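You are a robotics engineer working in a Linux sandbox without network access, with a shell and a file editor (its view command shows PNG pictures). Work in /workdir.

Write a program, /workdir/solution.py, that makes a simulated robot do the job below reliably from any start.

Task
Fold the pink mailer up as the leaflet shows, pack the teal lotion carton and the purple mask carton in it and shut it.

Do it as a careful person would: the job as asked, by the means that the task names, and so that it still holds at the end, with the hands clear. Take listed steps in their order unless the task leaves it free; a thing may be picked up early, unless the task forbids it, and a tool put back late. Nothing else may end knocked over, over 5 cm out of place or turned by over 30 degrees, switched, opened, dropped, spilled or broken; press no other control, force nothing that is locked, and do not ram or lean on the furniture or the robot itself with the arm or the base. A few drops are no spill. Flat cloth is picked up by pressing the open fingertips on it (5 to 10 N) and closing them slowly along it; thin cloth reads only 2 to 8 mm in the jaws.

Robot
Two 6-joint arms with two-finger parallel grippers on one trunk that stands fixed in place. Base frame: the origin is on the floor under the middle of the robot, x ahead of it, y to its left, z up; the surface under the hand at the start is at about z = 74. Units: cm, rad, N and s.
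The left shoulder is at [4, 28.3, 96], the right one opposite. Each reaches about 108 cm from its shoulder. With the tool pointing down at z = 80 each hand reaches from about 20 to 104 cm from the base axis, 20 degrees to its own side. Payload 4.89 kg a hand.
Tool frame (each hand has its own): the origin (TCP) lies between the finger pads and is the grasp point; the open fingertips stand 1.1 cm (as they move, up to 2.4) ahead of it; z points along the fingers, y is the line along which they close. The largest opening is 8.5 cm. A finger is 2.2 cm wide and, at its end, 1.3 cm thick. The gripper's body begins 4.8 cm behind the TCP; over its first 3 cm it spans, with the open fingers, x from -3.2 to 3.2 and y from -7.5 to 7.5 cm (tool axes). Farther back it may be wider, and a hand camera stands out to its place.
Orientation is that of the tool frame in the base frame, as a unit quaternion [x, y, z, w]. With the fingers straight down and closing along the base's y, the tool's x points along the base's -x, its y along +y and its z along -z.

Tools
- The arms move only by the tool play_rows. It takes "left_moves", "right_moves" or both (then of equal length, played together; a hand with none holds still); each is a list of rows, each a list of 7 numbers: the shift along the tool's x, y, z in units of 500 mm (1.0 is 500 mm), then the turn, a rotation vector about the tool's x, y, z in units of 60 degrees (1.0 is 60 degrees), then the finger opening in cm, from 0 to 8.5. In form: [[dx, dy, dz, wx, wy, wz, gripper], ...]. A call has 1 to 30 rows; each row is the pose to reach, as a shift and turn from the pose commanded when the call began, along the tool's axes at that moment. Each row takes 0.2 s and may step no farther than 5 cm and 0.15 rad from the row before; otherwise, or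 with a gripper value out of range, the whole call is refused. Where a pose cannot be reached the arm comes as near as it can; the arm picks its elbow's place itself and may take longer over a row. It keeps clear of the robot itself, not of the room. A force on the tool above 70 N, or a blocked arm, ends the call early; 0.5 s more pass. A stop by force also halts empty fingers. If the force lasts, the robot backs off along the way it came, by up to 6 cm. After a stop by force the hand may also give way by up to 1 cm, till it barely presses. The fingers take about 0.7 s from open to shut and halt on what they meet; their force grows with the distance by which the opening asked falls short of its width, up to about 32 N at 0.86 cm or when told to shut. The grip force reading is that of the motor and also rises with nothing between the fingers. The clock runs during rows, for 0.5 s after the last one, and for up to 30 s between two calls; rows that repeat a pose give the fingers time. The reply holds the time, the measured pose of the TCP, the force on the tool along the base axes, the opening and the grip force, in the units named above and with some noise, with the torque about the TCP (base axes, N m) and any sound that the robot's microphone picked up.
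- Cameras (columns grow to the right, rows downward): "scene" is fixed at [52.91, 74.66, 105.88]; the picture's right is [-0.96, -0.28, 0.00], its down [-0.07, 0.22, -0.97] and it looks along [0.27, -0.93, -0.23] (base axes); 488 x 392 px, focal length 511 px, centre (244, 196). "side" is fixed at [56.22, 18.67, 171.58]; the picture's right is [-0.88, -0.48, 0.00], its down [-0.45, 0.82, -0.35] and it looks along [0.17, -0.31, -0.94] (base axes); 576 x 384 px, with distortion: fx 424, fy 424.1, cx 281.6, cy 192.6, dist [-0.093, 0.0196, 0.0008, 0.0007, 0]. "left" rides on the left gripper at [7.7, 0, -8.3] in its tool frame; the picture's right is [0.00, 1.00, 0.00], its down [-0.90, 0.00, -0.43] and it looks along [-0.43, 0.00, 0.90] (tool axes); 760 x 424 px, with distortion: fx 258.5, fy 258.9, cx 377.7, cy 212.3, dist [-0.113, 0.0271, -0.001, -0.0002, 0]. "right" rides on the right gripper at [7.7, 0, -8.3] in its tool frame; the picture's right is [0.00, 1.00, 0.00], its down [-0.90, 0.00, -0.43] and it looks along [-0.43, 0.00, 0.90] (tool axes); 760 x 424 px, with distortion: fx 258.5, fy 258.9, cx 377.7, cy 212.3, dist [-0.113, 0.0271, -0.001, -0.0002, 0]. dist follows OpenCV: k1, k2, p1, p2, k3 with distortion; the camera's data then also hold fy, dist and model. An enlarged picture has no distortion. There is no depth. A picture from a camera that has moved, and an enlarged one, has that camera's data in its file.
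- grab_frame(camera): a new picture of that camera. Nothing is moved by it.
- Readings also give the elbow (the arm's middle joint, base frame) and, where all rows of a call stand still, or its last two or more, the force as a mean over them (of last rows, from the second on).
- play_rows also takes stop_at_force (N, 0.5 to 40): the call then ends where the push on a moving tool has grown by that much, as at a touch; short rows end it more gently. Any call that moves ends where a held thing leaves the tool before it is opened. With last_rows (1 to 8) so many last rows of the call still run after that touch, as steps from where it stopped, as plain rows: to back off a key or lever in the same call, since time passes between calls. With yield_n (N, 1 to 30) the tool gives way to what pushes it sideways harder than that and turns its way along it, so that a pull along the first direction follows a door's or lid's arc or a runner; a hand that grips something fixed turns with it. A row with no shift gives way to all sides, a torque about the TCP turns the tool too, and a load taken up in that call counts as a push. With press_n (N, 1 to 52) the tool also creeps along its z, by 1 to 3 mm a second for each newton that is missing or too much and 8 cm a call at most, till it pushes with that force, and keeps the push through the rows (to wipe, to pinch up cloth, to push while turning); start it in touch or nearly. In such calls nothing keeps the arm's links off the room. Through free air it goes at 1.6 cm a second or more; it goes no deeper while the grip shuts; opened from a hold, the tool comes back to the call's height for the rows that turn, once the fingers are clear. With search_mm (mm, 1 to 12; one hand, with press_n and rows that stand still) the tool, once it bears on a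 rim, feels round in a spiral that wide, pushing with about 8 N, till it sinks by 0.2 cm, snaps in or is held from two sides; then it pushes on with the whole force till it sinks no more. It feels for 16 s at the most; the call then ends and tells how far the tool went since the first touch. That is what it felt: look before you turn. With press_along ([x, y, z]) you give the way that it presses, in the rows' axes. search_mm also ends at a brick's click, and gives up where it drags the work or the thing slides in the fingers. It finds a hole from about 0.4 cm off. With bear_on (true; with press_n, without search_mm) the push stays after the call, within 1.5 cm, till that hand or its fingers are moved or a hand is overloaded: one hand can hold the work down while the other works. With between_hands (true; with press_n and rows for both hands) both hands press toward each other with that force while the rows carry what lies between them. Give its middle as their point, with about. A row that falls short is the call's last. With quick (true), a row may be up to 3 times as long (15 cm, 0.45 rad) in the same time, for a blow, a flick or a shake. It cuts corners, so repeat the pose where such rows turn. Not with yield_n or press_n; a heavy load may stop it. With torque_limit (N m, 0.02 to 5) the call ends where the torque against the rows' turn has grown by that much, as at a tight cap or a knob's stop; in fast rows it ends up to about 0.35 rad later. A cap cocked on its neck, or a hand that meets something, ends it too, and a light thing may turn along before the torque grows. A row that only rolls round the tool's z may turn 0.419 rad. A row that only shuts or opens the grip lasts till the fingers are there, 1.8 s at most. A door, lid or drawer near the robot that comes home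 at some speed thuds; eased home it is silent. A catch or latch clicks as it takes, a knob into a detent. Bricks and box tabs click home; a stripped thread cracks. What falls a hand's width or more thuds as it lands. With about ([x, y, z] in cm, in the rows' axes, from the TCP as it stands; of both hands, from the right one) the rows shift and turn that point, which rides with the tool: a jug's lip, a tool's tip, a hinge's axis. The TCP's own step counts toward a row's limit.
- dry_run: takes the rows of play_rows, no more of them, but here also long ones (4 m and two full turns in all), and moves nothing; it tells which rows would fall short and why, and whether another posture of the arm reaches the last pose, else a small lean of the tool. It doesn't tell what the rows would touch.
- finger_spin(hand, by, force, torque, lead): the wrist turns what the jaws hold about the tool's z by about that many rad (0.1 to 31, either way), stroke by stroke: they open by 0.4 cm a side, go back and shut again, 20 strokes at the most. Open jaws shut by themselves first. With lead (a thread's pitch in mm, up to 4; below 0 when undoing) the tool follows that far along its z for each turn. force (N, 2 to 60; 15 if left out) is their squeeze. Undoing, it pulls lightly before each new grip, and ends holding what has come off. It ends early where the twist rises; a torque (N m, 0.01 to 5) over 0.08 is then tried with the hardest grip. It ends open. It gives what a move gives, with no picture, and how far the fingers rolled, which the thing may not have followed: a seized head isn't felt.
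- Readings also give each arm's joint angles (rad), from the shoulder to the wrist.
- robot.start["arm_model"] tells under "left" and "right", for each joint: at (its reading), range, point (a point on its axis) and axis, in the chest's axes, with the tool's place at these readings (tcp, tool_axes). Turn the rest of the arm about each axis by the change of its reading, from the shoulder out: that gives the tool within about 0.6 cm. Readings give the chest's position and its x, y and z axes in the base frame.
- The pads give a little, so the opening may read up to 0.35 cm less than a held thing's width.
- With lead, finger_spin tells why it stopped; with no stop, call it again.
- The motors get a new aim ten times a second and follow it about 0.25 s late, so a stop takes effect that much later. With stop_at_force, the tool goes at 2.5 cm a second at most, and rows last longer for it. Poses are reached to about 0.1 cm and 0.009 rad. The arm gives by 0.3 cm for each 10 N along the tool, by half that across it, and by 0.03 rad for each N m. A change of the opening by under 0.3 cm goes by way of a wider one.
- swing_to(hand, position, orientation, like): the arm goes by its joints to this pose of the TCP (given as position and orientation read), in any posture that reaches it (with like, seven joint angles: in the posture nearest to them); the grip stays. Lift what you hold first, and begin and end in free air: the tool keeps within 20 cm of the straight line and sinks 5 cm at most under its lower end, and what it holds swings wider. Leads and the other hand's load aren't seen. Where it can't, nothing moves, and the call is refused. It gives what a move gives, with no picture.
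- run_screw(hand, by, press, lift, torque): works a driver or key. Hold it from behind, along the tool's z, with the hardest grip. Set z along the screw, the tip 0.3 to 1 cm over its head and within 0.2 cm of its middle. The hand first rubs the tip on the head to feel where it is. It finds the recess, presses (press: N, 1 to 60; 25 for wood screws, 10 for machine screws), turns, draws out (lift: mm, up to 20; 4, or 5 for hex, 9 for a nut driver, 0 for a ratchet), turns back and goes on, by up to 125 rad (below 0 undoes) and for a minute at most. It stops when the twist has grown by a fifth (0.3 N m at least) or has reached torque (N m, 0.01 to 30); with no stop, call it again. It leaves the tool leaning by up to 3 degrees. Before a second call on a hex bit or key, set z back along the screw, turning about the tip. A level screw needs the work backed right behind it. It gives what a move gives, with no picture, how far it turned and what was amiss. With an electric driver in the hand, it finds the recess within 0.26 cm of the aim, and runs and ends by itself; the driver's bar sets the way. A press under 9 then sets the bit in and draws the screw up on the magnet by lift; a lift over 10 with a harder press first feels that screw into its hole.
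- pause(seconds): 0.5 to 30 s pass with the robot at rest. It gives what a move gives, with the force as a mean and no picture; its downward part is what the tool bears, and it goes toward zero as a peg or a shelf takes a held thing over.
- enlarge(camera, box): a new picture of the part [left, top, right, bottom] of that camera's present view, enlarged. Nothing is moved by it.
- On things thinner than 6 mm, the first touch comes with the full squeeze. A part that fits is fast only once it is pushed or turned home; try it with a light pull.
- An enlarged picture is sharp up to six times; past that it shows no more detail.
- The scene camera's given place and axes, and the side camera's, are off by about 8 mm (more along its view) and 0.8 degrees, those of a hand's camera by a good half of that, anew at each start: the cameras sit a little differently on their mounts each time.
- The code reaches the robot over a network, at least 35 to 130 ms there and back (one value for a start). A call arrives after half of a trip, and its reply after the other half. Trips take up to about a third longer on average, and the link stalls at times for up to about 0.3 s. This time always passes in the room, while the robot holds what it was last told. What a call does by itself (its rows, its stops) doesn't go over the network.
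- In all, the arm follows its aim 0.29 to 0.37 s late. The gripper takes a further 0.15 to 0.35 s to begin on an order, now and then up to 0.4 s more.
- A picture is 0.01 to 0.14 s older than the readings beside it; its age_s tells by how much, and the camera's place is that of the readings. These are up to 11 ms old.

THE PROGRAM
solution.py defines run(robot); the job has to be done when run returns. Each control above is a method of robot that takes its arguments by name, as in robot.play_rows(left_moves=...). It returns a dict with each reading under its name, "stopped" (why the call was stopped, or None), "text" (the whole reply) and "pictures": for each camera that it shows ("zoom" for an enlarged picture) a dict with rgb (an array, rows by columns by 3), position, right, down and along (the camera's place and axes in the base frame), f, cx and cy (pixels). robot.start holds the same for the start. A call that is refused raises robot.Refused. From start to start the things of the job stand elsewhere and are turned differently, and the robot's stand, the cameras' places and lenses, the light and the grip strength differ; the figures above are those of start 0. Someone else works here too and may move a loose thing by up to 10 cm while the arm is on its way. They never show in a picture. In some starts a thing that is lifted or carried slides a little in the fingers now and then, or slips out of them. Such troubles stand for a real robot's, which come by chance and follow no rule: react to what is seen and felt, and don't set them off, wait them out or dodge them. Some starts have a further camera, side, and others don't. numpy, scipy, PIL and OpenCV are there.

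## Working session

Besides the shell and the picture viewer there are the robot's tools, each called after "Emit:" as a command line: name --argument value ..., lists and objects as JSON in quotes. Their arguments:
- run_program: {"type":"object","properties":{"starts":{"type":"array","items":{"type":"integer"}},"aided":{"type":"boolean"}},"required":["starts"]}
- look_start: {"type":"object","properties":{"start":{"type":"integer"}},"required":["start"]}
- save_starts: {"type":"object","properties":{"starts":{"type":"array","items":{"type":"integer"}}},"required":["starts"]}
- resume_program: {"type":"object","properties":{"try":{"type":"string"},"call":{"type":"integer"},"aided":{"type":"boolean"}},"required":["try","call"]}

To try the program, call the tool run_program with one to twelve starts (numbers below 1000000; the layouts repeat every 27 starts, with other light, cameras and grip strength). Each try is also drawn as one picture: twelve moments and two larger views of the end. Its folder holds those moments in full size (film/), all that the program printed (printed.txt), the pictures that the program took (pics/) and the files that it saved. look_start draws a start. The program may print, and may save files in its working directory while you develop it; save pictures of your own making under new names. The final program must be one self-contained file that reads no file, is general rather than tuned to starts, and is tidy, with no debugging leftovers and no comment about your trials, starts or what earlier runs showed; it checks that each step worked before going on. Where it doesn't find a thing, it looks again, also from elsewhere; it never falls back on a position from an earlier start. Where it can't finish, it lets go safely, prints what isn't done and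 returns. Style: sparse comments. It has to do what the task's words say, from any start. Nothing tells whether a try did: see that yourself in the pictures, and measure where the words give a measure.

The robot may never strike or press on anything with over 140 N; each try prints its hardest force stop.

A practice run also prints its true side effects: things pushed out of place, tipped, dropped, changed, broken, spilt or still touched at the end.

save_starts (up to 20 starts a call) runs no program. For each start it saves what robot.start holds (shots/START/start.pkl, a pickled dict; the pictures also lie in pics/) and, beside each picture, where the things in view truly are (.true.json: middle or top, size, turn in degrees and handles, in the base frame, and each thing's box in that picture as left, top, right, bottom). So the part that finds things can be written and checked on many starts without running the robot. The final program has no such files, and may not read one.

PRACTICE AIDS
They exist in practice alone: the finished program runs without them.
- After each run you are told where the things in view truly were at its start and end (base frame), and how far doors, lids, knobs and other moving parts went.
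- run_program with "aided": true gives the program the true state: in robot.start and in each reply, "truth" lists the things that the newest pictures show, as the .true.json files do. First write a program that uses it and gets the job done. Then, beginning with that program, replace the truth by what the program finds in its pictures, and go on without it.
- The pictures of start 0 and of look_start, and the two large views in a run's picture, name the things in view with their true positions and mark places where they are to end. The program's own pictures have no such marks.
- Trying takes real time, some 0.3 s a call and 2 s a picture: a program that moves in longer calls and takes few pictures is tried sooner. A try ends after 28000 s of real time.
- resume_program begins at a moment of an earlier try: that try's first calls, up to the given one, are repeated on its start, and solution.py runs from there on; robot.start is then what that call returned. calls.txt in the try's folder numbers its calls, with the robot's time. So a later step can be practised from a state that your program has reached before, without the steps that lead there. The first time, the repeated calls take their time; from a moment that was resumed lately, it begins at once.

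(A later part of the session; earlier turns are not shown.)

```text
truly, parts that move: pink mailer front wall turns from 90 (shut) to 0 (open) degrees: 0.7 at the start, -0.1 to 147 on the way, 86.2 at the end; pink mailer right front ear turns from 90 (shut) to 0 (open) degrees: 0.3 at the start, -24.7 to 162.3 on the way, 75.8 at the end; pink mailer left front ear turns from 90 (shut) to 0 (open) degrees: 0.2 at the start, -24.7 to 154.2 on the way, 89.6 at the end; pink mailer left inner wall turns from 90 (shut) to 0 (open) degrees: 0.1 at the start, -0.6 to 111.5 on the way, 65.4 at the end; pink mailer right outer wall turns from 90 (shut) to 0 (open) degrees: 0 at the start, -0.4 to 3.9 on the way, 0.6 at the end; pink mailer left wall top turns from 90 (shut) to 0 (open) degrees: 0 at the start, -54.2 to 15.6 on the way, -20.8 at the end; pink mailer right wall top turns from 90 (shut) to 0 (open) degrees: 0.3 at the start, -0.7 to 1.6 on the way, 1 at the end; pink mailer right inner wall turns from 90 (shut) to 0 (open) degrees: 0.9 at the start, -0.9 to 1.4 on the way, 1 at the end
move the purple mask carton aside: the purple mask carton is not in the fingers
lock the left side wall: the inner wall has not rolled in
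lock the left side wall: the inner wall has not rolled in
lock the left side wall: the inner wall has not rolled in
Stopped: could not lock the left side wall. Not done: lock the left side wall, lock the right side wall, pack the teal lotion carton, pack the purple mask carton, fold the right wing in, fold the left wing in, shut the lid.

start 94: the program crashed; ended at 1101 s after 572 calls; force stops 3, the hardest at 72 N; side effects: care box front is still touched; picture: runs/069_start94/film.png
truly, at the start (base frame, cm): pink mailer middle [77.7, 0.2, 74.2], turned -127.0 degrees; teal lotion carton middle [69.3, 29.1, 74.9], turned -63.0 degrees; pink mailer inside top [78.0, -0.1, 74.4], turned -127.0 degrees; purple mask carton middle [77.3, -27.7, 74.9], turned -30.0 degrees; pink mailer left front ear middle [77.8, 13.6, 74.2], turned to -0.0 degrees (shut 90.0, open 0.0); pink mailer right inner wall middle [66.4, -14.6, 74.2], turned to 0.1 degrees (shut 90.0, open 0.0); teal colour bowl middle [65.3, -43.0, 76.6], turned 20.0 degrees; pink mailer front wall middle [71.2, 5.1, 74.2], turned to 0.0 degrees (shut 90.0, open 0.0); pink mailer right wall top middle [68.4, -12.0, 74.2], turned to 0.2 degrees (shut 90.0, open 0.0); pink mailer left wall top middle [86.9, 12.3, 74.2], turned to 0.2 degrees (shut 90.0, open 0.0); pink mailer left outer wall middle [84.9, 9.6, 74.2], turned to -0.7 degrees (shut 90.0, open 0.0); pink mailer left inner wall middle [88.9, 15.0, 74.2], turned to 0.4 degrees (shut 90.0, open 0.0); pink mailer right outer wall middle [70.5, -9.3, 74.2], turned to -0.2 degrees (shut 90.0, open 0.0); pink mailer right front ear middle [64.7, -3.5, 74.2], turned to 0.2 degrees (shut 90.0, open 0.0); pink mailer right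 back ear middle [77.6, -13.3, 74.3], turned to -0.0 degrees (shut 90.0, open 0.0); clamp bar middle [73.0, 54.8, 75.4], turned 0.0 degrees
truly, at the end (base frame, cm): pink mailer middle [61.7, 2.6, 74.2], turned -92.0 degrees; teal lotion carton middle [71.1, 30.2, 74.9], turned 0.0 degrees; pink mailer inside top [62.1, 2.6, 74.3], turned -92.0 degrees; purple mask carton middle [78.4, -29.0, 74.9], turned -30.0 degrees; pink mailer front wall middle [56.4, 2.8, 77.2], turned to 86.9 degrees (shut 90.0, open 0.0); pink mailer right front ear middle [58.2, -6.4, 77.2], turned to 72.7 degrees (shut 90.0, open 0.0); pink mailer right back ear middle [65.2, -6.1, 77.6], turned to 86.9 degrees (shut 90.0, open 0.0); pink mailer right outer wall middle [61.3, -9.3, 74.2], turned to 0.5 degrees (shut 90.0, open 0.0); pink mailer back wall middle [67.8, 2.4, 77.1], turned to 73.2 degrees (shut 90.0, open 0.0); pink mailer left front ear middle [59.0, 11.4, 77.2], turned to 84.2 degrees (shut 90.0, open 0.0); pink mailer right wall top middle [61.2, -12.7, 74.2], turned to 1.1 degrees (shut 90.0, open 0.0); pink mailer left back ear middle [65.8, 11.0, 77.6], turned to 89.2 degrees (shut 90.0, open 0.0); pink mailer lid middle [70.1, 2.3, 84.8], turned to 0.2 degrees (shut 90.0, open 0.0); pink mailer right lid wing middle [69.7, -7.6, 84.8], turned to 0.9 degrees (shut 90.0, open 0.0); pink mailer right inner wall middle [61.1, -16.0, 74.3], turned to 0.1 degrees (shut 90.0, open 0.0); pink mailer left outer wall middle [62.1, 14.5, 74.2], turned to 0.3 degrees (shut 90.0, open 0.0)
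truly, parts that move: pink mailer left front ear turns from 90 (shut) to 0 (open) degrees: -0 at the start, -36.4 to 151.9 on the way, 84.2 at the end; pink mailer right inner wall turns from 90 (shut) to 0 (open) degrees: 0.1 at the start, -0 to 0.2 on the way, 0.1 at the end; pink mailer front wall turns from 90 (shut) to 0 (open) degrees: 0 at the start, 0 to 150.7 on the way, 86.9 at the end; pink mailer right wall top turns from 90 (shut) to 0 (open) degrees: 0.2 at the start, -0.2 to 1.3 on the way, 1.1 at the end; pink mailer left wall top turns from 90 (shut) to 0 (open) degrees: 0.2 at the start, -0.2 to 1.2 on the way, 1 at the end; pink mailer left outer wall turns from 90 (shut) to 0 (open) degrees: -0.7 at the start, -1 to 0.7 on the way, 0.3 at the end; pink mailer left inner wall turns from 90 (shut) to 0 (open) degrees: 0.4 at the start, -0.1 to 0.4 on the way, 0.1 at the end; pink mailer right outer wall turns from 90 (shut) to 0 (open) degrees: -0.2 at the start, -0.7 to 1.6 on the way, 0.5 at the end
free the blank from the leaflet: a move was stopped: stopped in row 7 (left hand): the force on the tool passed its limit at 70 N (the readings are from after the stop); the commanded pose is now the measured one
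call limit

start 121: the program ran to its end; ended at 782 s after 409 calls; force stops 1, the hardest at 70 N; side effects: none; picture: runs/069_start121/film.png
truly, at the start (base frame, cm): pink mailer middle [77.7, 0.2, 74.2], turned -127.0 degrees; teal lotion carton middle [69.3, 29.1, 74.9], turned -63.0 degrees; pink mailer inside top [78.0, -0.1, 74.4], turned -127.0 degrees; purple mask carton middle [77.3, -27.7, 74.9], turned -30.0 degrees; teal colour bowl middle [65.3, -43.0, 76.6], turned 20.0 degrees; pink mailer front wall middle [71.2, 5.1, 74.2], turned to 0.0 degrees (shut 90.0, open 0.0); pink mailer left front ear middle [77.8, 13.6, 74.2], turned to -0.0 degrees (shut 90.0, open 0.0); pink colour bowl middle [82.3, -44.0, 76.6], turned -20.0 degrees; pink mailer right front ear middle [64.7, -3.5, 74.2], turned to 0.2 degrees (shut 90.0, open 0.0); pink mailer right inner wall middle [66.4, -14.6, 74.2], turned to 0.1 degrees (shut 90.0, open 0.0); pink mailer left outer wall middle [84.9, 9.6, 74.2], turned to -0.6 degrees (shut 90.0, open 0.0); pink mailer right wall top middle [68.4, -12.0, 74.2], turned to 0.2 degrees (shut 90.0, open 0.0); pink mailer left wall top middle [86.9, 12.3, 74.2], turned to 0.2 degrees (shut 90.0, open 0.0); pink mailer left inner wall middle [88.9, 15.0, 74.2], turned to 0.4 degrees (shut 90.0, open 0.0); pink mailer right back ear middle [77.6, -13.3, 74.3], turned to -0.0 degrees (shut 90.0, open 0.0); pink mailer right outer wall middle [70.5, -9.3, 74.2], turned to -0.2 degrees (shut 90.0, open 0.0)
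truly, at the end (base frame, cm): pink mailer middle [65.5, -5.3, 74.2], turned -133.0 degrees; teal lotion carton middle [69.3, 29.1, 74.9], turned -63.0 degrees; pink mailer inside top [65.8, -5.6, 74.3], turned -133.0 degrees; purple mask carton middle [77.4, -32.1, 74.9], turned 0.0 degrees; pink mailer right inner wall middle [52.8, -18.9, 74.2], turned to -0.0 degrees (shut 90.0, open 0.0); pink mailer right wall top middle [55.1, -16.5, 74.2], turned to -0.0 degrees (shut 90.0, open 0.0); pink mailer right front ear middle [53.3, -8.6, 76.6], turned to 0.2 degrees (shut 90.0, open 0.0); pink mailer right outer wall middle [57.4, -14.0, 74.2], turned to 0.1 degrees (shut 90.0, open 0.0); pink mailer right back ear middle [64.0, -18.7, 74.2], turned to 0.6 degrees (shut 90.0, open 0.0); teal colour bowl middle [65.3, -43.0, 76.6], turned 20.0 degrees; pink mailer right lid wing middle [70.6, -23.7, 74.7], turned to 0.1 degrees (shut 90.0, open 0.0); pink mailer front wall middle [60.6, -0.7, 76.7], turned to 57.5 degrees (shut 90.0, open 0.0); pink mailer back wall middle [71.5, -10.9, 74.2], turned to 0.5 degrees (shut 90.0, open 0.0); pink mailer left front ear middle [67.9, 7.1, 76.6], turned to -0.1 degrees (shut 90.0, open 0.0); pink mailer lid middle [77.4, -16.4, 74.7], turned to 4.8 degrees (shut 90.0, open 0.0); clamp bar middle [73.0, 54.8, 75.4], turned 0.0 degrees
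truly, parts that move: pink mailer front wall turns from 90 (shut) to 0 (open) degrees: 0 at the start, 0 to 99.6 on the way, 57.5 at the end; pink mailer left front ear turns from 90 (shut) to 0 (open) degrees: -0 at the start, -0.2 to -0 on the way, -0.1 at the end; pink mailer right front ear turns from 90 (shut) to 0 (open) degrees: 0.2 at the start, 0.2 to 0.4 on the way, 0.2 at the end; pink mailer right inner wall turns from 90 (shut) to 0 (open) degrees: 0.1 at the start, -0 to 0.1 on the way, -0 at the end; pink mailer left outer wall turns from 90 (shut) to 0 (open) degrees: -0.6 at the start, -2.2 to 0.5 on the way, 0.1 at the end; pink mailer right wall top turns from 90 (shut) to 0 (open) degrees: 0.2 at the start, -0.1 to 0.2 on the way, -0 at the end; pink mailer left wall top turns from 90 (shut) to 0 (open) degrees: 0.2 at the start, -0.1 to 0.8 on the way, -0.1 at the end; pink mailer left inner wall turns from 90 (shut) to 0 (open) degrees: 0.4 at the start, 0 to 1 on the way, 0 at the end
free the blank from the leaflet: the card is not between the fingers
Stopped: the blank is stuck fast in the leaflet's stand. Not done: fold the back wall up, fold the front wall up, fold the right ears in, fold the left ears in, lock the left side wall, lock the right side wall, pack the teal lotion carton, pack the purple mask carton, fold the right wing in, fold the left wing in, shut the lid.

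start 98: the program crashed; ended at 1104 s after 576 calls; force stops 4, the hardest at 70 N; side effects: none; picture: runs/069_start98/film.png
truly, at the start (base frame, cm): pink mailer middle [79.0, 14.4, 74.3], turned -81.0 degrees; teal lotion carton middle [70.0, 39.8, 74.9], turned -93.0 degrees; pink mailer inside top [79.4, 14.5, 74.4], turned -81.0 degrees; purple mask carton middle [67.3, -12.7, 74.9], turned -46.0 degrees; teal colour bowl middle [70.3, -38.0, 76.6], turned 20.0 degrees; pink mailer right front ear middle [72.6, 2.5, 74.2], turned to 0.1 degrees (shut 90.0, open 0.0); pink mailer left front ear middle [69.4, 23.8, 74.2], turned to -0.0 degrees (shut 90.0, open 0.0); pink mailer right inner wall middle [81.8, -4.0, 74.2], turned to -0.0 degrees (shut 90.0, open 0.0); pink mailer left inner wall middle [76.1, 32.8, 74.3], turned to -0.0 degrees (shut 90.0, open 0.0); pink mailer right wall top middle [81.3, -0.7, 74.2], turned to -0.0 degrees (shut 90.0, open 0.0); pink mailer left wall top middle [76.6, 29.5, 74.3], turned to -0.1 degrees (shut 90.0, open 0.0); pink mailer right outer wall middle [80.8, 2.6, 74.2], turned to -0.1 degrees (shut 90.0, open 0.0); pink mailer left outer wall middle [77.1, 26.2, 74.3], turned to -0.4 degrees (shut 90.0, open 0.0); pink mailer front wall middle [70.9, 13.1, 74.2], turned to 0.0 degrees (shut 90.0, open 0.0); pink colour bowl middle [87.3, -39.0, 76.6], turned -20.0 degrees; clamp bar middle [78.0, 59.8, 75.4], turned 0.0 degrees
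truly, at the end (base frame, cm): pink mailer middle [67.3, 7.7, 74.1], turned -92.0 degrees; teal lotion carton middle [70.1, 48.0, 74.9], turned 180.0 degrees; pink mailer inside top [67.7, 7.7, 74.3], turned -92.0 degrees; purple mask carton middle [77.9, -26.0, 74.9], turned 0.0 degrees; clamp bar middle [78.0, 59.8, 75.4], turned 0.0 degrees; clamp bar middle [78.0, 64.0, 75.4], turned 0.0 degrees; bar rest middle [78.0, 64.0, 74.5], turned 0.0 degrees; clamp bar middle [78.0, 68.2, 75.4], turned 0.0 degrees; pink mailer right lid wing middle [72.5, -2.4, 85.2], turned to 0.6 degrees (shut 90.0, open 0.0); pink mailer right wall top middle [67.0, -0.8, 80.2], turned to 94.1 degrees (shut 90.0, open 0.0); pink mailer right front ear middle [63.9, -0.6, 77.2], turned to 89.4 degrees (shut 90.0, open 0.0); pink mailer right outer wall middle [67.0, -1.1, 77.2], turned to 89.5 degrees (shut 90.0, open 0.0); pink mailer right inner wall middle [67.0, -0.4, 77.2], turned to 85.2 degrees (shut 90.0, open 0.0); pink mailer right back ear middle [70.0, -0.9, 77.2], turned to 89.4 degrees (shut 90.0, open 0.0); pink mailer left lid wing middle [73.2, 17.5, 85.2], turned to 1.2 degrees (shut 90.0, open 0.0); pink mailer tuck flap middle [73.1, 7.5, 92.9], turned to 1.1 degrees (shut 90.0, open 0.0)
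truly, parts that move: pink mailer right front ear turns from 90 (shut) to 0 (open) degrees: 0.1 at the start, -39.4 to 159.1 on the way, 89.4 at the end; pink mailer left front ear turns from 90 (shut) to 0 (open) degrees: -0 at the start, -39.4 to 158.4 on the way, 89.4 at the end; pink mailer right inner wall turns from 90 (shut) to 0 (open) degrees: -0 at the start, -0 to 103.5 on the way, 85.2 at the end; pink mailer left inner wall turns from 90 (shut) to 0 (open) degrees: -0 at the start, -0 to 108.7 on the way, 84.6 at the end; pink mailer right wall top turns from 90 (shut) to 0 (open) degrees: -0 at the start, -0.2 to 98.9 on the way, 94.1 at the end; pink mailer left wall top turns from 90 (shut) to 0 (open) degrees: -0.1 at the start, -0.2 to 98.9 on the way, 94.7 at the end; pink mailer right outer wall turns from 90 (shut) to 0 (open) degrees: -0.1 at the start, -1 to 90.4 on the way, 89.5 at the end; pink mailer left outer wall turns from 90 (shut) to 0 (open) degrees: -0.4 at the start, -0.9 to 90.4 on the way, 89.5 at the end
call limit
```

```bash
cd /workdir && cat rl.sh; ./rl.sh 069 85 139 68 | cut -c1-210
```

```text
#!/bin/bash
# rl.sh RUN starts... -> one line per strain round: slip/force per stroke
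r=$1; shift; for s in "$@"; do echo == $s; python3 - runs/${r}_start$s/log.txt <<'E'
import sys,re,os
p=[]; leaf=''
for l in open(sys.argv[1]):
    l=' '.join(l.split())
    if l.startswith('PULL'): p.append(l.split()); continue
    if p and not l.startswith('#'):
        k=p if len(p)<=12 else p[:8]+p[8:-2:3]+p[-2:]
        print('    ',len(p),' '.join(f"{q[2]}/{q[3][1:].split(',')[0]}" for q in k),'|',*p[-1][3:7]); p=[]
    if l.startswith('LEAF'): leaf=re.sub(r'^LEAF (True)? ?\[.*?\] ','',l)
    elif l.startswith('NOTE held'): print(l[10:],'L',leaf)
    elif l.startswith('NOTE'): print(l[5:],leaf if 'draw' in l else '')
    elif l.startswith('PRINT'): print(l[:110])
    elif 'STOP' in l and 'as much as was asked' not in l and 'left the tool' not in l: print('  ',' '.join(l.split()[:3]),l[l.index('STOP'):][:80])
E
done
== 85
draw left inner 5.7 [0. 0.] [93.05 -16.23] -87.5 [-7.5 5.4]
draw left inner -0.7 [ 0.01 -0.09] [86.65 -14.88] -87.3 [-7.6 5.7]
left t 91 [ 56. -10.] [1.4 0.2] skew 1 [-2. 31.4] str 56 L [86.87 -15.74] -92.7 [-7.3 5.7]
regrip 
soft 
     19 0:0.3/17 0:0.5/33 0:0.6/41 -8:0.6/44 -15:0.5/48 -7:0.7/44 1:0.7/52 9:0.6/54 13:0.5/54 -11:0.7/56 1:0.7/55 5:0.9/52 -1:0.9/55 | P55,56,-6,1 g0.60 M1.7 A5,-2
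left t 136 [55. -7.] [-1.9 -0. ] skew 1 [-2. 31.2] str 56 L [85.82 -15.58] -92.4 [-7.3 5.9]
regrip 
lever 
     10 0:0.4/16 0:0.6/30 0:0.8/34 0:1.2/37 0:1.2/45 0:1.3/52 0:1.5/56 0:1.5/61 0:1.7/59 0:1.9/59 | P59,43,-6,21 g0.35 M0.3 A2,27
left t 190 [ 56. -11.] [2.4 0.1] skew 1 [-2. 31.2] str 56 L [86.96 -15.71] -91.2 [-8. 5.9]
lever 
     10 0:0.3/18 0:0.6/30 0:0.6/38 0:0.8/43 0:1.0/48 0:1.1/54 0:1.3/59 0:1.6/57 0:1.6/63 0:1.8/60 | P60,47,-8,21 g0.35 M0.3 A3,26
left t 235 [ 56. -11.] [ 2.3 -0. ] skew 1 [-2. 31.2] str 56 L [87.10 -16.07] -90.4 [-8.7 5.9]
lever 
     10 0:0.3/18 0:0.5/32 0:0.7/37 0:1.0/41 0:1.1/46 0:1.2/52 0:1.4/57 0:1.5/61 0:1.7/59 0:1.8/61 | P61,43,-7,21 g0.39 M0.3 A-0,27
left t 279 [ 56. -11.] [ 2.3 -0. ] skew 1 [-2. 31.2] str 56 L [87.14 -16.46] -89.7 [-9.4 5.9]
lever 
     9 0:0.4/15 0:0.5/31 0:0.8/35 0:1.0/40 0:1.1/47 0:1.2/53 0:1.4/58 0:1.5/61 0:1.7/61 | P61,44,-6,21 g0.37 M0.3 A0,25
left t 322 [ 56. -11.] [ 2.3 -0. ] skew 1 [-2. 31.2] str 56 L [87.19 -16.53] -89.3 [-9.7 5.9]
lever 
     10 0:0.4/15 0:0.8/28 0:0.9/34 0:1.1/39 0:1.2/45 0:1.3/51 0:1.5/56 0:1.6/59 0:1.8/60 0:1.7/62 | P62,45,-5,21 g0.36 M0.3 A1,27
left t 367 [ 56. -11.] [ 2.2 -0.1] skew 1 [-2. 31.2] str 56 L [87.30 -16.43] -88.9 [-9.8 5.9]
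PRINT Stopped: the blank is stuck fast in the leaflet's stand. Not done: fold the back wall up, fold the front
== 139
draw left inner 5.9 [0. 0.] [92.31 -16.06] -88.3 [-7.8 6. ]
draw left inner -1.4 [ 0.03 -0.1 ] [85.60 -14.83] -88.3 [-7.9 5.7]
left t 82 [ 56. -10.] [ 1.9 -0.2] skew 1 [-2. 31.4] str 56 L [87.16 -15.48] -92.6 [-7.6 5.7]
regrip 
soft 
     13 0:0.4/17 0:0.6/31 0:0.9/37 0:1.1/41 -8:0.9/41 -15:0.6/41 -7:0.6/35 1:0.4/36 -7:0.4/35 1:0.3/35 -1:0.5/32 | P32,32,2,2 g0.49 M-1.0 A-3,-1
left t 119 [56. -6.] [-2.3 -0.2] skew 1 [-2. 31.2] str 34 L [86.20 -17.17] -95.2 [-7.6 5.9]
regrip 
lever 
     8 0:0.3/18 0:0.6/30 0:0.7/37 0:0.9/41 0:1.3/43 0:1.4/50 0:1.5/51 0:1.7/50 | P50,35,-5,17 g0.35 M0.2 A2,27
left t 167 [ 55. -11.] [ 2.4 -0.5] skew 1 [-2. 31.2] str 34 L [86.74 -17.18] -93.8 [-8.2 5.9]
lever 
     7 0:0.2/19 0:0.5/32 0:0.8/35 0:0.9/41 0:1.1/47 0:1.1/51 0:1.3/51 | P51,34,-4,18 g0.36 M0.2 A1,26
left t 207 [ 55. -11.] [ 2.4 -0.4] skew 1 [-2. 31.2] str 34 L [86.76 -17.42] -93.3 [-8.7 5.9]
lever 
     8 0:0.3/17 0:0.7/28 0:0.9/33 0:0.9/42 0:1.1/46 0:1.2/50 0:1.3/50 0:1.6/49 | P49,36,-4,16 g0.39 M0.3 A2,24
left t 248 [ 55. -11.] [ 2.3 -0.6] skew 1 [-2. 31.2] str 34 L [86.93 -17.62] -92.5 [-9.3 5.9]
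lever 
     7 0:0.2/19 0:0.6/31 0:0.7/36 0:0.8/44 0:1.0/47 0:1.2/49 0:1.3/52 | P52,33,-5,20 g0.38 M0.2 A-0,25
left t 288 [ 55. -11.] [ 2.2 -0.6] skew 1 [-2. 31.2] str 34 L [87.00 -18.02] -92.0 [-9.8 5.9]
lever 
     7 0:0.2/19 0:0.5/32 0:0.7/36 0:0.9/42 0:1.1/47 0:1.0/53 0:1.1/52 | P52,37,-5,17 g0.42 M0.3 A2,24
left t 328 [ 55. -11.] [ 2.1 -0.7] skew 1 [-2. 31.2] str 34 L [87.19 -17.77] -91.5 [-9.8 5.9]
PRINT Stopped: the blank is stuck fast in the leaflet's stand. Not done: fold the back wall up, fold the front
== 68
draw right inner 1.7 [0. 0.] [99.35 12.45] -98.7 [0.3 3.7]
draw right inner -0.1 [0.03 0.04] [95.67 10.13] -98.6 [0.1 4.7]
left t 60 [66. 21.] [ 2.5 -0.5] skew 22 [-1.7 32.6] str 56 L [97.03 9.78] -95.8 [0.3 5.2]
regrip 
soft 
     18 -8:0.6/13 -9:1.4/18 -9:1.9/27 -9:2.4/34 -9:2.8/37 -9:3.1/38 -9:3.3/39 -17:3.8/36 -25:4.5/36 -26:6.5/38 -34:6.3/51 -18:6.0/62 -20:6.0/57 | P57,55,10,12 g0.52 M-2.3 A-7,-2
left t 115 [54. 26.] [-1.6 -0.3] skew 2 [-0. 37.4] str 56 L [87.24 8.88] -117.3 [ 2.4 -0.3]
soft 
     22 0:0.5/15 0:0.8/27 0:1.1/37 0:1.2/42 -8:1.1/44 -16:1.3/44 -24:1.5/45 -24:1.7/45 -16:1.6/50 8:0.8/60 -0:1.2/47 -24:2.0/51 -0:1.3/63 -4:1.3/56 | P56,56,8,10 g0.58 M-1.4 A-6,-2
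left t 168 [57. 27.] [-1.8 -0.4] skew 2 [-0. 37.5] str 56 L [90.91 9.91] -116.3 [ 2.3 -0.4]
regrip 
lever 
     11 0:0.5/14 0:0.9/26 0:1.0/31 0:1.2/37 0:1.4/42 0:1.5/48 0:1.7/52 0:2.0/57 0:2.0/61 0:2.1/60 0:2.2/61 | P61,48,-2,14 g0.32 M0.6 A-0,26
left t 226 [66. 23.] [ 2.4 -0.4] skew 2 [-0. 37.6] str 56 L [101.51 10.23] -115.1 [ 2.1 -0.4]
lever 
     10 0:0.3/18 0:0.7/29 0:0.8/34 0:1.0/40 0:1.1/46 0:1.3/51 0:1.5/56 0:1.7/58 0:1.8/61 0:1.9/60 | P60,48,-5,14 g0.32 M0.6 A1,26
left t 271 [66. 23.] [ 2.4 -0.5] skew 1 [-0. 37.6] str 56 L [101.64 10.23] -114.6 [ 1.8 -0.4]
lever 
     10 0:0.4/16 0:0.8/27 0:1.0/32 0:1.1/38 0:1.2/44 0:1.4/49 0:1.6/54 0:1.7/60 0:1.8/61 0:1.9/61 | P61,47,-5,15 g0.32 M0.6 A-0,25
left t 316 [66. 23.] [ 2.3 -0.6] skew 1 [-0. 37.6] str 56 L [101.76 10.28] -114.1 [ 1.6 -0.4]
lever 
     10 0:0.4/16 0:0.7/29 0:0.9/33 0:1.1/38 0:1.2/44 0:1.4/49 0:1.6/55 0:1.7/59 0:1.9/63 0:2.1/60 | P60,48,-5,15 g0.32 M0.6 A-0,26
left t 362 [66. 23.] [ 2.2 -0.8] skew 1 [-0. 37.6] str 56 L [102.00 10.40] -114.0 [ 1.6 -0.5]
lever 
     11 0:0.5/15 0:0.9/25 0:1.1/30 0:1.2/36 0:1.3/43 0:1.5/48 0:1.6/54 0:1.9/57 0:2.0/59 0:2.1/62 0:2.2/61 | P61,48,-4,13 g0.32 M0.6 A0,26
left t 408 [66. 23.] [ 2.1 -0.9] skew 1 [-0. 37.6] str 56 L [102.03 10.36] -113.5 [ 1.3 -0.5]
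PRINT Stopped: the blank is stuck fast in the leaflet's stand. Not done: fold the back wall up, fold the front
```

```bash
cd /workdir && grep -v "PULL\|dry" runs/069_start85/log.txt | sed -n 1,42p | cut -c1-200; cat geo.py | head -40
```

```text
=== step 0 find the things after call 0
#1 t2 tour:629 l[ 61.5  21.9 113.2] r[ 61.3 -21.9 113.2] lF[-0.  0.  1.]g0.00 rF[-0. -0.  0.]g0.00 | [73.4, -2.7, 74.2] -25 t1 F=1   
#4 t6 tour:629 l[ 76.   22.  110.4] r[ 76.  -22.  110.5] lF[ 0. -0. -0.]g0.00 rF[0. 0. 0.]g0.00 | [74.0, -4.1, 74.2] -20 t1 F=1   
#7 t13 tour:629 l[ 76.   21.9 110.4] r[ 76.  -22.  110.4] lF[-0. -0. -0.]g0.00 rF[ 0. -0.  0.]g0.00 | [74.4, -4.0, 74.2] -21 t1 B=-1 rt=1 ri=1   
#10 t18 tour:629 l[ 59.4  35.9 116.4] r[ 59.4 -35.9 116.4] lF[-0. -0.  0.]g0.00 rF[-0. -0. -0.]g0.00 | [74.8, -4.2, 74.2] -20 t1    
#13 t21 tour:629 l[ 63.3  12.9 117.3] r[ 63.4 -13.  117.2] lF[ 0. -1.  0.]g0.00 rF[0. 1. 0.]g0.00 | [75.0, -4.3, 74.2] -20 t1 F=1   
#16 t25 tour:629 l[ 71.9  34.  113.4] r[ 72.  -34.  113.4] lF[ 0. -0. -0.]g0.00 rF[ 0. -0.  0.]g0.00 | [75.4, -4.4, 74.2] -20 t1 F=1   
  LEAF True [0.96] [92.79 -15.86] -88.3  [-6.9  4.4]
  SEE teal True q[0.0, 0.8] [73.05 35.14] 82.5 TRUE [73.1, 35.2, 74.9] -97.0
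  SEE purple True q[0.0, 0.85] [80.01 -31.20] 84.1 TRUE [79.9, -31.2, 74.9] 82.0
  SURVEY [0.0, 0.85] [75.18 -4.30] -20.3  edge 53.32 centre 0.0 [-0.33 -0.06  0.61 -0.   -0.   -0.  ] [-0.16 -0.2   0.92  0.   -0.    0.01]
=== step 1 fold the back wall up after call 18
#20 t32 pick:791 r[ 79.9 -31.2  85.6] lF[-0.  0.  0.]g0.00 rF[ 0. -0. -0.]g6.42 | [75.7, -4.6, 74.2] -20 t1  teal[73.1, 35.2, 74.9]-97t0 purp[79.9, -31.2, 74.9]82t0  
  SEE purple True q[0.87] [79.74 -30.96] 82.1 TRUE [79.9, -31.2, 74.9] 82.0
#22 t34 pick:798 r[ 79.8 -31.   79.6] lF[-0.  0. -0.]g0.00 rF[0. 1. 0.]g6.42 | [75.7, -4.7, 74.2] -19 t1 ro=1 teal[73.1, 35.2, 74.9]-97t0 purp[79.9, -31.2, 74.9]82t0  
#23 t36 pick:799 r[ 79.7 -31.   76.6] lF[1. 0. 0.]g0.00 rF[2. 0. 0.]g6.42 | [75.7, -4.7, 74.2] -19 t1 ro=1 teal[73.1, 35.2, 74.9]-97t0 purp[79.9, -31.2, 74.9]82t0  
#24 t38 pick:800 r[ 79.7 -31.   76.7] lF[-0. -0. -0.]g0.00 rF[ 0. -0.  0.]g3.35 | [75.8, -4.8, 74.2] -19 t1 ro=1 teal[73.1, 35.2, 74.9]-97t0 purp[79.7, -31.2, 74.9]82t0  
#25 t39 pick:804 r[ 79.7 -31.   80.1] lF[ 0. -0. -0.]g0.00 rF[ 1.  0. -1.]g3.35 | [75.8, -4.8, 74.2] -19 t1 ro=1 teal[73.1, 35.2, 74.9]-97t0 purp[79.7, -31.2, 78.3]82t0  
#27 t42 park:833 r[ 71.2 -31.9  78.1] lF[-1.  0. -1.]g0.00 rF[-0.  0.  0.]g3.35 | [75.9, -4.9, 74.2] -18 t1 ro=1 teal[73.1, 35.2, 74.9]-97t0 purp[71.0, -31.9, 76.4]0t0  
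#28 t44 park:834 r[ 71.3 -32.1  76.7] lF[-0. -0.  1.]g0.00 rF[ 1. -0.  1.]g3.35 | [75.9, -5.0, 74.2] -18 t0 ro=1 teal[73.1, 35.2, 74.9]-97t0 purp[71.1, -32.1, 75.0]0t0  STOP stopped in row 5 (right ha
#29 t46 park:836 r[ 71.3 -32.1  76.7] lF[-0. -0.  0.]g0.00 rF[-0. -0. -0.]g5.42 | [75.9, -5.1, 74.2] -18 t0 ro=1 teal[73.1, 35.2, 74.9]-97t0 purp[71.1, -32.1, 74.9]0t0  
#30 t47 park:837 r[ 71.2 -32.   90.8] lF[ 0.  0. -0.]g0.00 rF[ 1.  0. -0.]g5.42 | [76.0, -5.2, 74.2] -18 t1 rt=1 teal[73.1, 35.2, 74.9]-97t0 purp[71.1, -32.1, 74.9]0t0  
#31 t51 stand_by:733 l[52.6 25.8 98. ] r[ 52.4 -25.8  98.2] lF[-0. -0. -0.]g0.00 rF[-0.  0.  1.]g0.00 | [76.1, -5.7, 74.2] -16 t1 F=1   
  SEE True n2 q[0.92] 0.1s [76.19 -5.76] -16.2  
   TRUE [76.1, -5.8, 74.2] -16 t1 F=1
  LEAF True [1.02] [93.05 -16.23] -87.5  [-7.5  5.4]
  SEE purple True q[0.9] [71.20 -31.95] -0.8 TRUE [71.1, -32.1, 74.9] 0.0
  NOTE draw left inner 5.7 [0. 0.]
#34 t55 slide:1258 l[82.1 17.5 88.1] r[ 79.1 -16.3  87.8] lF[ 1. -0. -0.]g0.00 rF[1. 0. 0.]g0.00 | [76.2, -6.3, 74.2] -14 t1 F=1 B=-1 rt=4   
  SEE True n2 q[0.82] 0.1s [76.33 -6.20] -14.8  
   TRUE [76.2, -6.4, 74.2] -14 t1 F=1 B=-1 rt=4
#37 t57 slide:1265 l[82.3 16.7 79.7] r[ 79.2 -17.4  79.5] lF[ 0. -0. -0.]g0.00 rF[ 1. -0.  0.]g0.00 | [76.2, -6.7, 74.3] -13 t1 F=1 B=-1 rt=5   
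#38 t59 slide:1266 l[82.4 16.7 77.7] r[ 79.3 -17.3  77.6] lF[-0. -0. -1.]g0.00 rF[-0. -0.  0.]g0.00 | [76.3, -7.0, 74.3] -12 t1 F=1 B=-1 rt=5   
#39 t60 slide:1270 l[82.3 16.7 76.8] r[ 79.3 -17.2  76.8] lF[-2. -0. 10.]g0.00 rF[ 1. -1. 10.]g0.00 | [76.4, -7.2, 74.2] -12 t1 F=1 B=-2 rt=5   
#40 t63 slide:1271 l[72.9 17.6 76.9] r[ 70.1 -16.5  76.8] lF[2. 1. 7.]g0.00 rF[ 4. -2.  9.]g0.00 | [70.0, -6.7, 74.2] -9 t1 F=1 B=-1 rfe=1 lfe=1 rt=5   
  TEXT None
#41 t65 slide:1277 l[72.7 17.6 87.3] r[ 69.9 -16.5  87.2] lF[0. 0. 0.]g0.00 rF[0. 0. 0.]g0.00 | [70.0, -7.0, 74.2] -8 t1 F=1 B=-1 rfe=1 rt=4   
#42 t67 stand_by:733 l[52.5 26.2 98.4] r[ 52.8 -26.1  98. ] lF[-1.  0.  0.]g0.00 rF[-1. -0. -0.]g0.00 | [70.0, -7.6, 74.2] -6 t1    
  SEE True n2 q[0.89] 0.1s [70.11 -7.56] -5.9  
   TRUE [70.0, -7.6, 74.2] -6 t1 B=-1 rt=4
  LEAF True [1.05] [86.65 -14.88] -87.3  [-7.6  5.7]
  NOTE draw left inner -0.7 [ 0.01 -0.09]
import sys,re,numpy as np,cv2
exec(open('dev/core.py').read()+open('dev/see.py').read())
tiles=[]
for d in sys.argv[1:]:
    d,_,k=d.partition(':'); k=int(k or 0)
    st=[];m=None
    for l in open(f'runs/{d}/log.txt'):
        g=re.match(r'\s+SEE True n\d.*?s \[(\S+) (\S+)\] (\S+)',l) or re.match(r'\s+SURVEY \[.*?\] \[(\S+) (\S+)\] (\S+)',l)
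        if g:m=dict(x=float(g[1]),y=float(g[2]),z=74.12,yaw=float(g[3]))
        g=re.match(r'\s+LEAF True \[.*?\] \[(\S+) (\S+)\] (\S+)',l)
        if g:
            lf=dict(x=float(g[1]),y=float(g[2]),z=74,yaw=float(g[3]))
            if m: st.append((m,lf))
    m,lf=st[min(k,len(st)-1)]
    im=np.full((330,420,3),255,np.uint8); P=place_of(lf); s=6
    px=lambda p:(int(210+s*p[0]),int(80-s*p[1]))
    cv2.rectangle(im,px((-21,0)),px((21,12)),(200,200,200),-1)
    C=MAILER.corners(m)
    for f,first in zip(MAILER.faces({}),MAILER.first):
        cv2.polylines(im,[np.array([px(P.local(c)) for c in C[first:first+len(f)]])],True,(180,0,200),1)
    cv2.putText(im,f'{d}:{k}',(3,322),0,.5,(0,0,0),1)
    tiles.append(im)
while len(tiles)%3: tiles.append(tiles[0]*0)
cv2.imwrite('m.png',np.vstack([np.hstack(tiles[i:i+3]) for i in range(0,len(tiles),3)]))
```

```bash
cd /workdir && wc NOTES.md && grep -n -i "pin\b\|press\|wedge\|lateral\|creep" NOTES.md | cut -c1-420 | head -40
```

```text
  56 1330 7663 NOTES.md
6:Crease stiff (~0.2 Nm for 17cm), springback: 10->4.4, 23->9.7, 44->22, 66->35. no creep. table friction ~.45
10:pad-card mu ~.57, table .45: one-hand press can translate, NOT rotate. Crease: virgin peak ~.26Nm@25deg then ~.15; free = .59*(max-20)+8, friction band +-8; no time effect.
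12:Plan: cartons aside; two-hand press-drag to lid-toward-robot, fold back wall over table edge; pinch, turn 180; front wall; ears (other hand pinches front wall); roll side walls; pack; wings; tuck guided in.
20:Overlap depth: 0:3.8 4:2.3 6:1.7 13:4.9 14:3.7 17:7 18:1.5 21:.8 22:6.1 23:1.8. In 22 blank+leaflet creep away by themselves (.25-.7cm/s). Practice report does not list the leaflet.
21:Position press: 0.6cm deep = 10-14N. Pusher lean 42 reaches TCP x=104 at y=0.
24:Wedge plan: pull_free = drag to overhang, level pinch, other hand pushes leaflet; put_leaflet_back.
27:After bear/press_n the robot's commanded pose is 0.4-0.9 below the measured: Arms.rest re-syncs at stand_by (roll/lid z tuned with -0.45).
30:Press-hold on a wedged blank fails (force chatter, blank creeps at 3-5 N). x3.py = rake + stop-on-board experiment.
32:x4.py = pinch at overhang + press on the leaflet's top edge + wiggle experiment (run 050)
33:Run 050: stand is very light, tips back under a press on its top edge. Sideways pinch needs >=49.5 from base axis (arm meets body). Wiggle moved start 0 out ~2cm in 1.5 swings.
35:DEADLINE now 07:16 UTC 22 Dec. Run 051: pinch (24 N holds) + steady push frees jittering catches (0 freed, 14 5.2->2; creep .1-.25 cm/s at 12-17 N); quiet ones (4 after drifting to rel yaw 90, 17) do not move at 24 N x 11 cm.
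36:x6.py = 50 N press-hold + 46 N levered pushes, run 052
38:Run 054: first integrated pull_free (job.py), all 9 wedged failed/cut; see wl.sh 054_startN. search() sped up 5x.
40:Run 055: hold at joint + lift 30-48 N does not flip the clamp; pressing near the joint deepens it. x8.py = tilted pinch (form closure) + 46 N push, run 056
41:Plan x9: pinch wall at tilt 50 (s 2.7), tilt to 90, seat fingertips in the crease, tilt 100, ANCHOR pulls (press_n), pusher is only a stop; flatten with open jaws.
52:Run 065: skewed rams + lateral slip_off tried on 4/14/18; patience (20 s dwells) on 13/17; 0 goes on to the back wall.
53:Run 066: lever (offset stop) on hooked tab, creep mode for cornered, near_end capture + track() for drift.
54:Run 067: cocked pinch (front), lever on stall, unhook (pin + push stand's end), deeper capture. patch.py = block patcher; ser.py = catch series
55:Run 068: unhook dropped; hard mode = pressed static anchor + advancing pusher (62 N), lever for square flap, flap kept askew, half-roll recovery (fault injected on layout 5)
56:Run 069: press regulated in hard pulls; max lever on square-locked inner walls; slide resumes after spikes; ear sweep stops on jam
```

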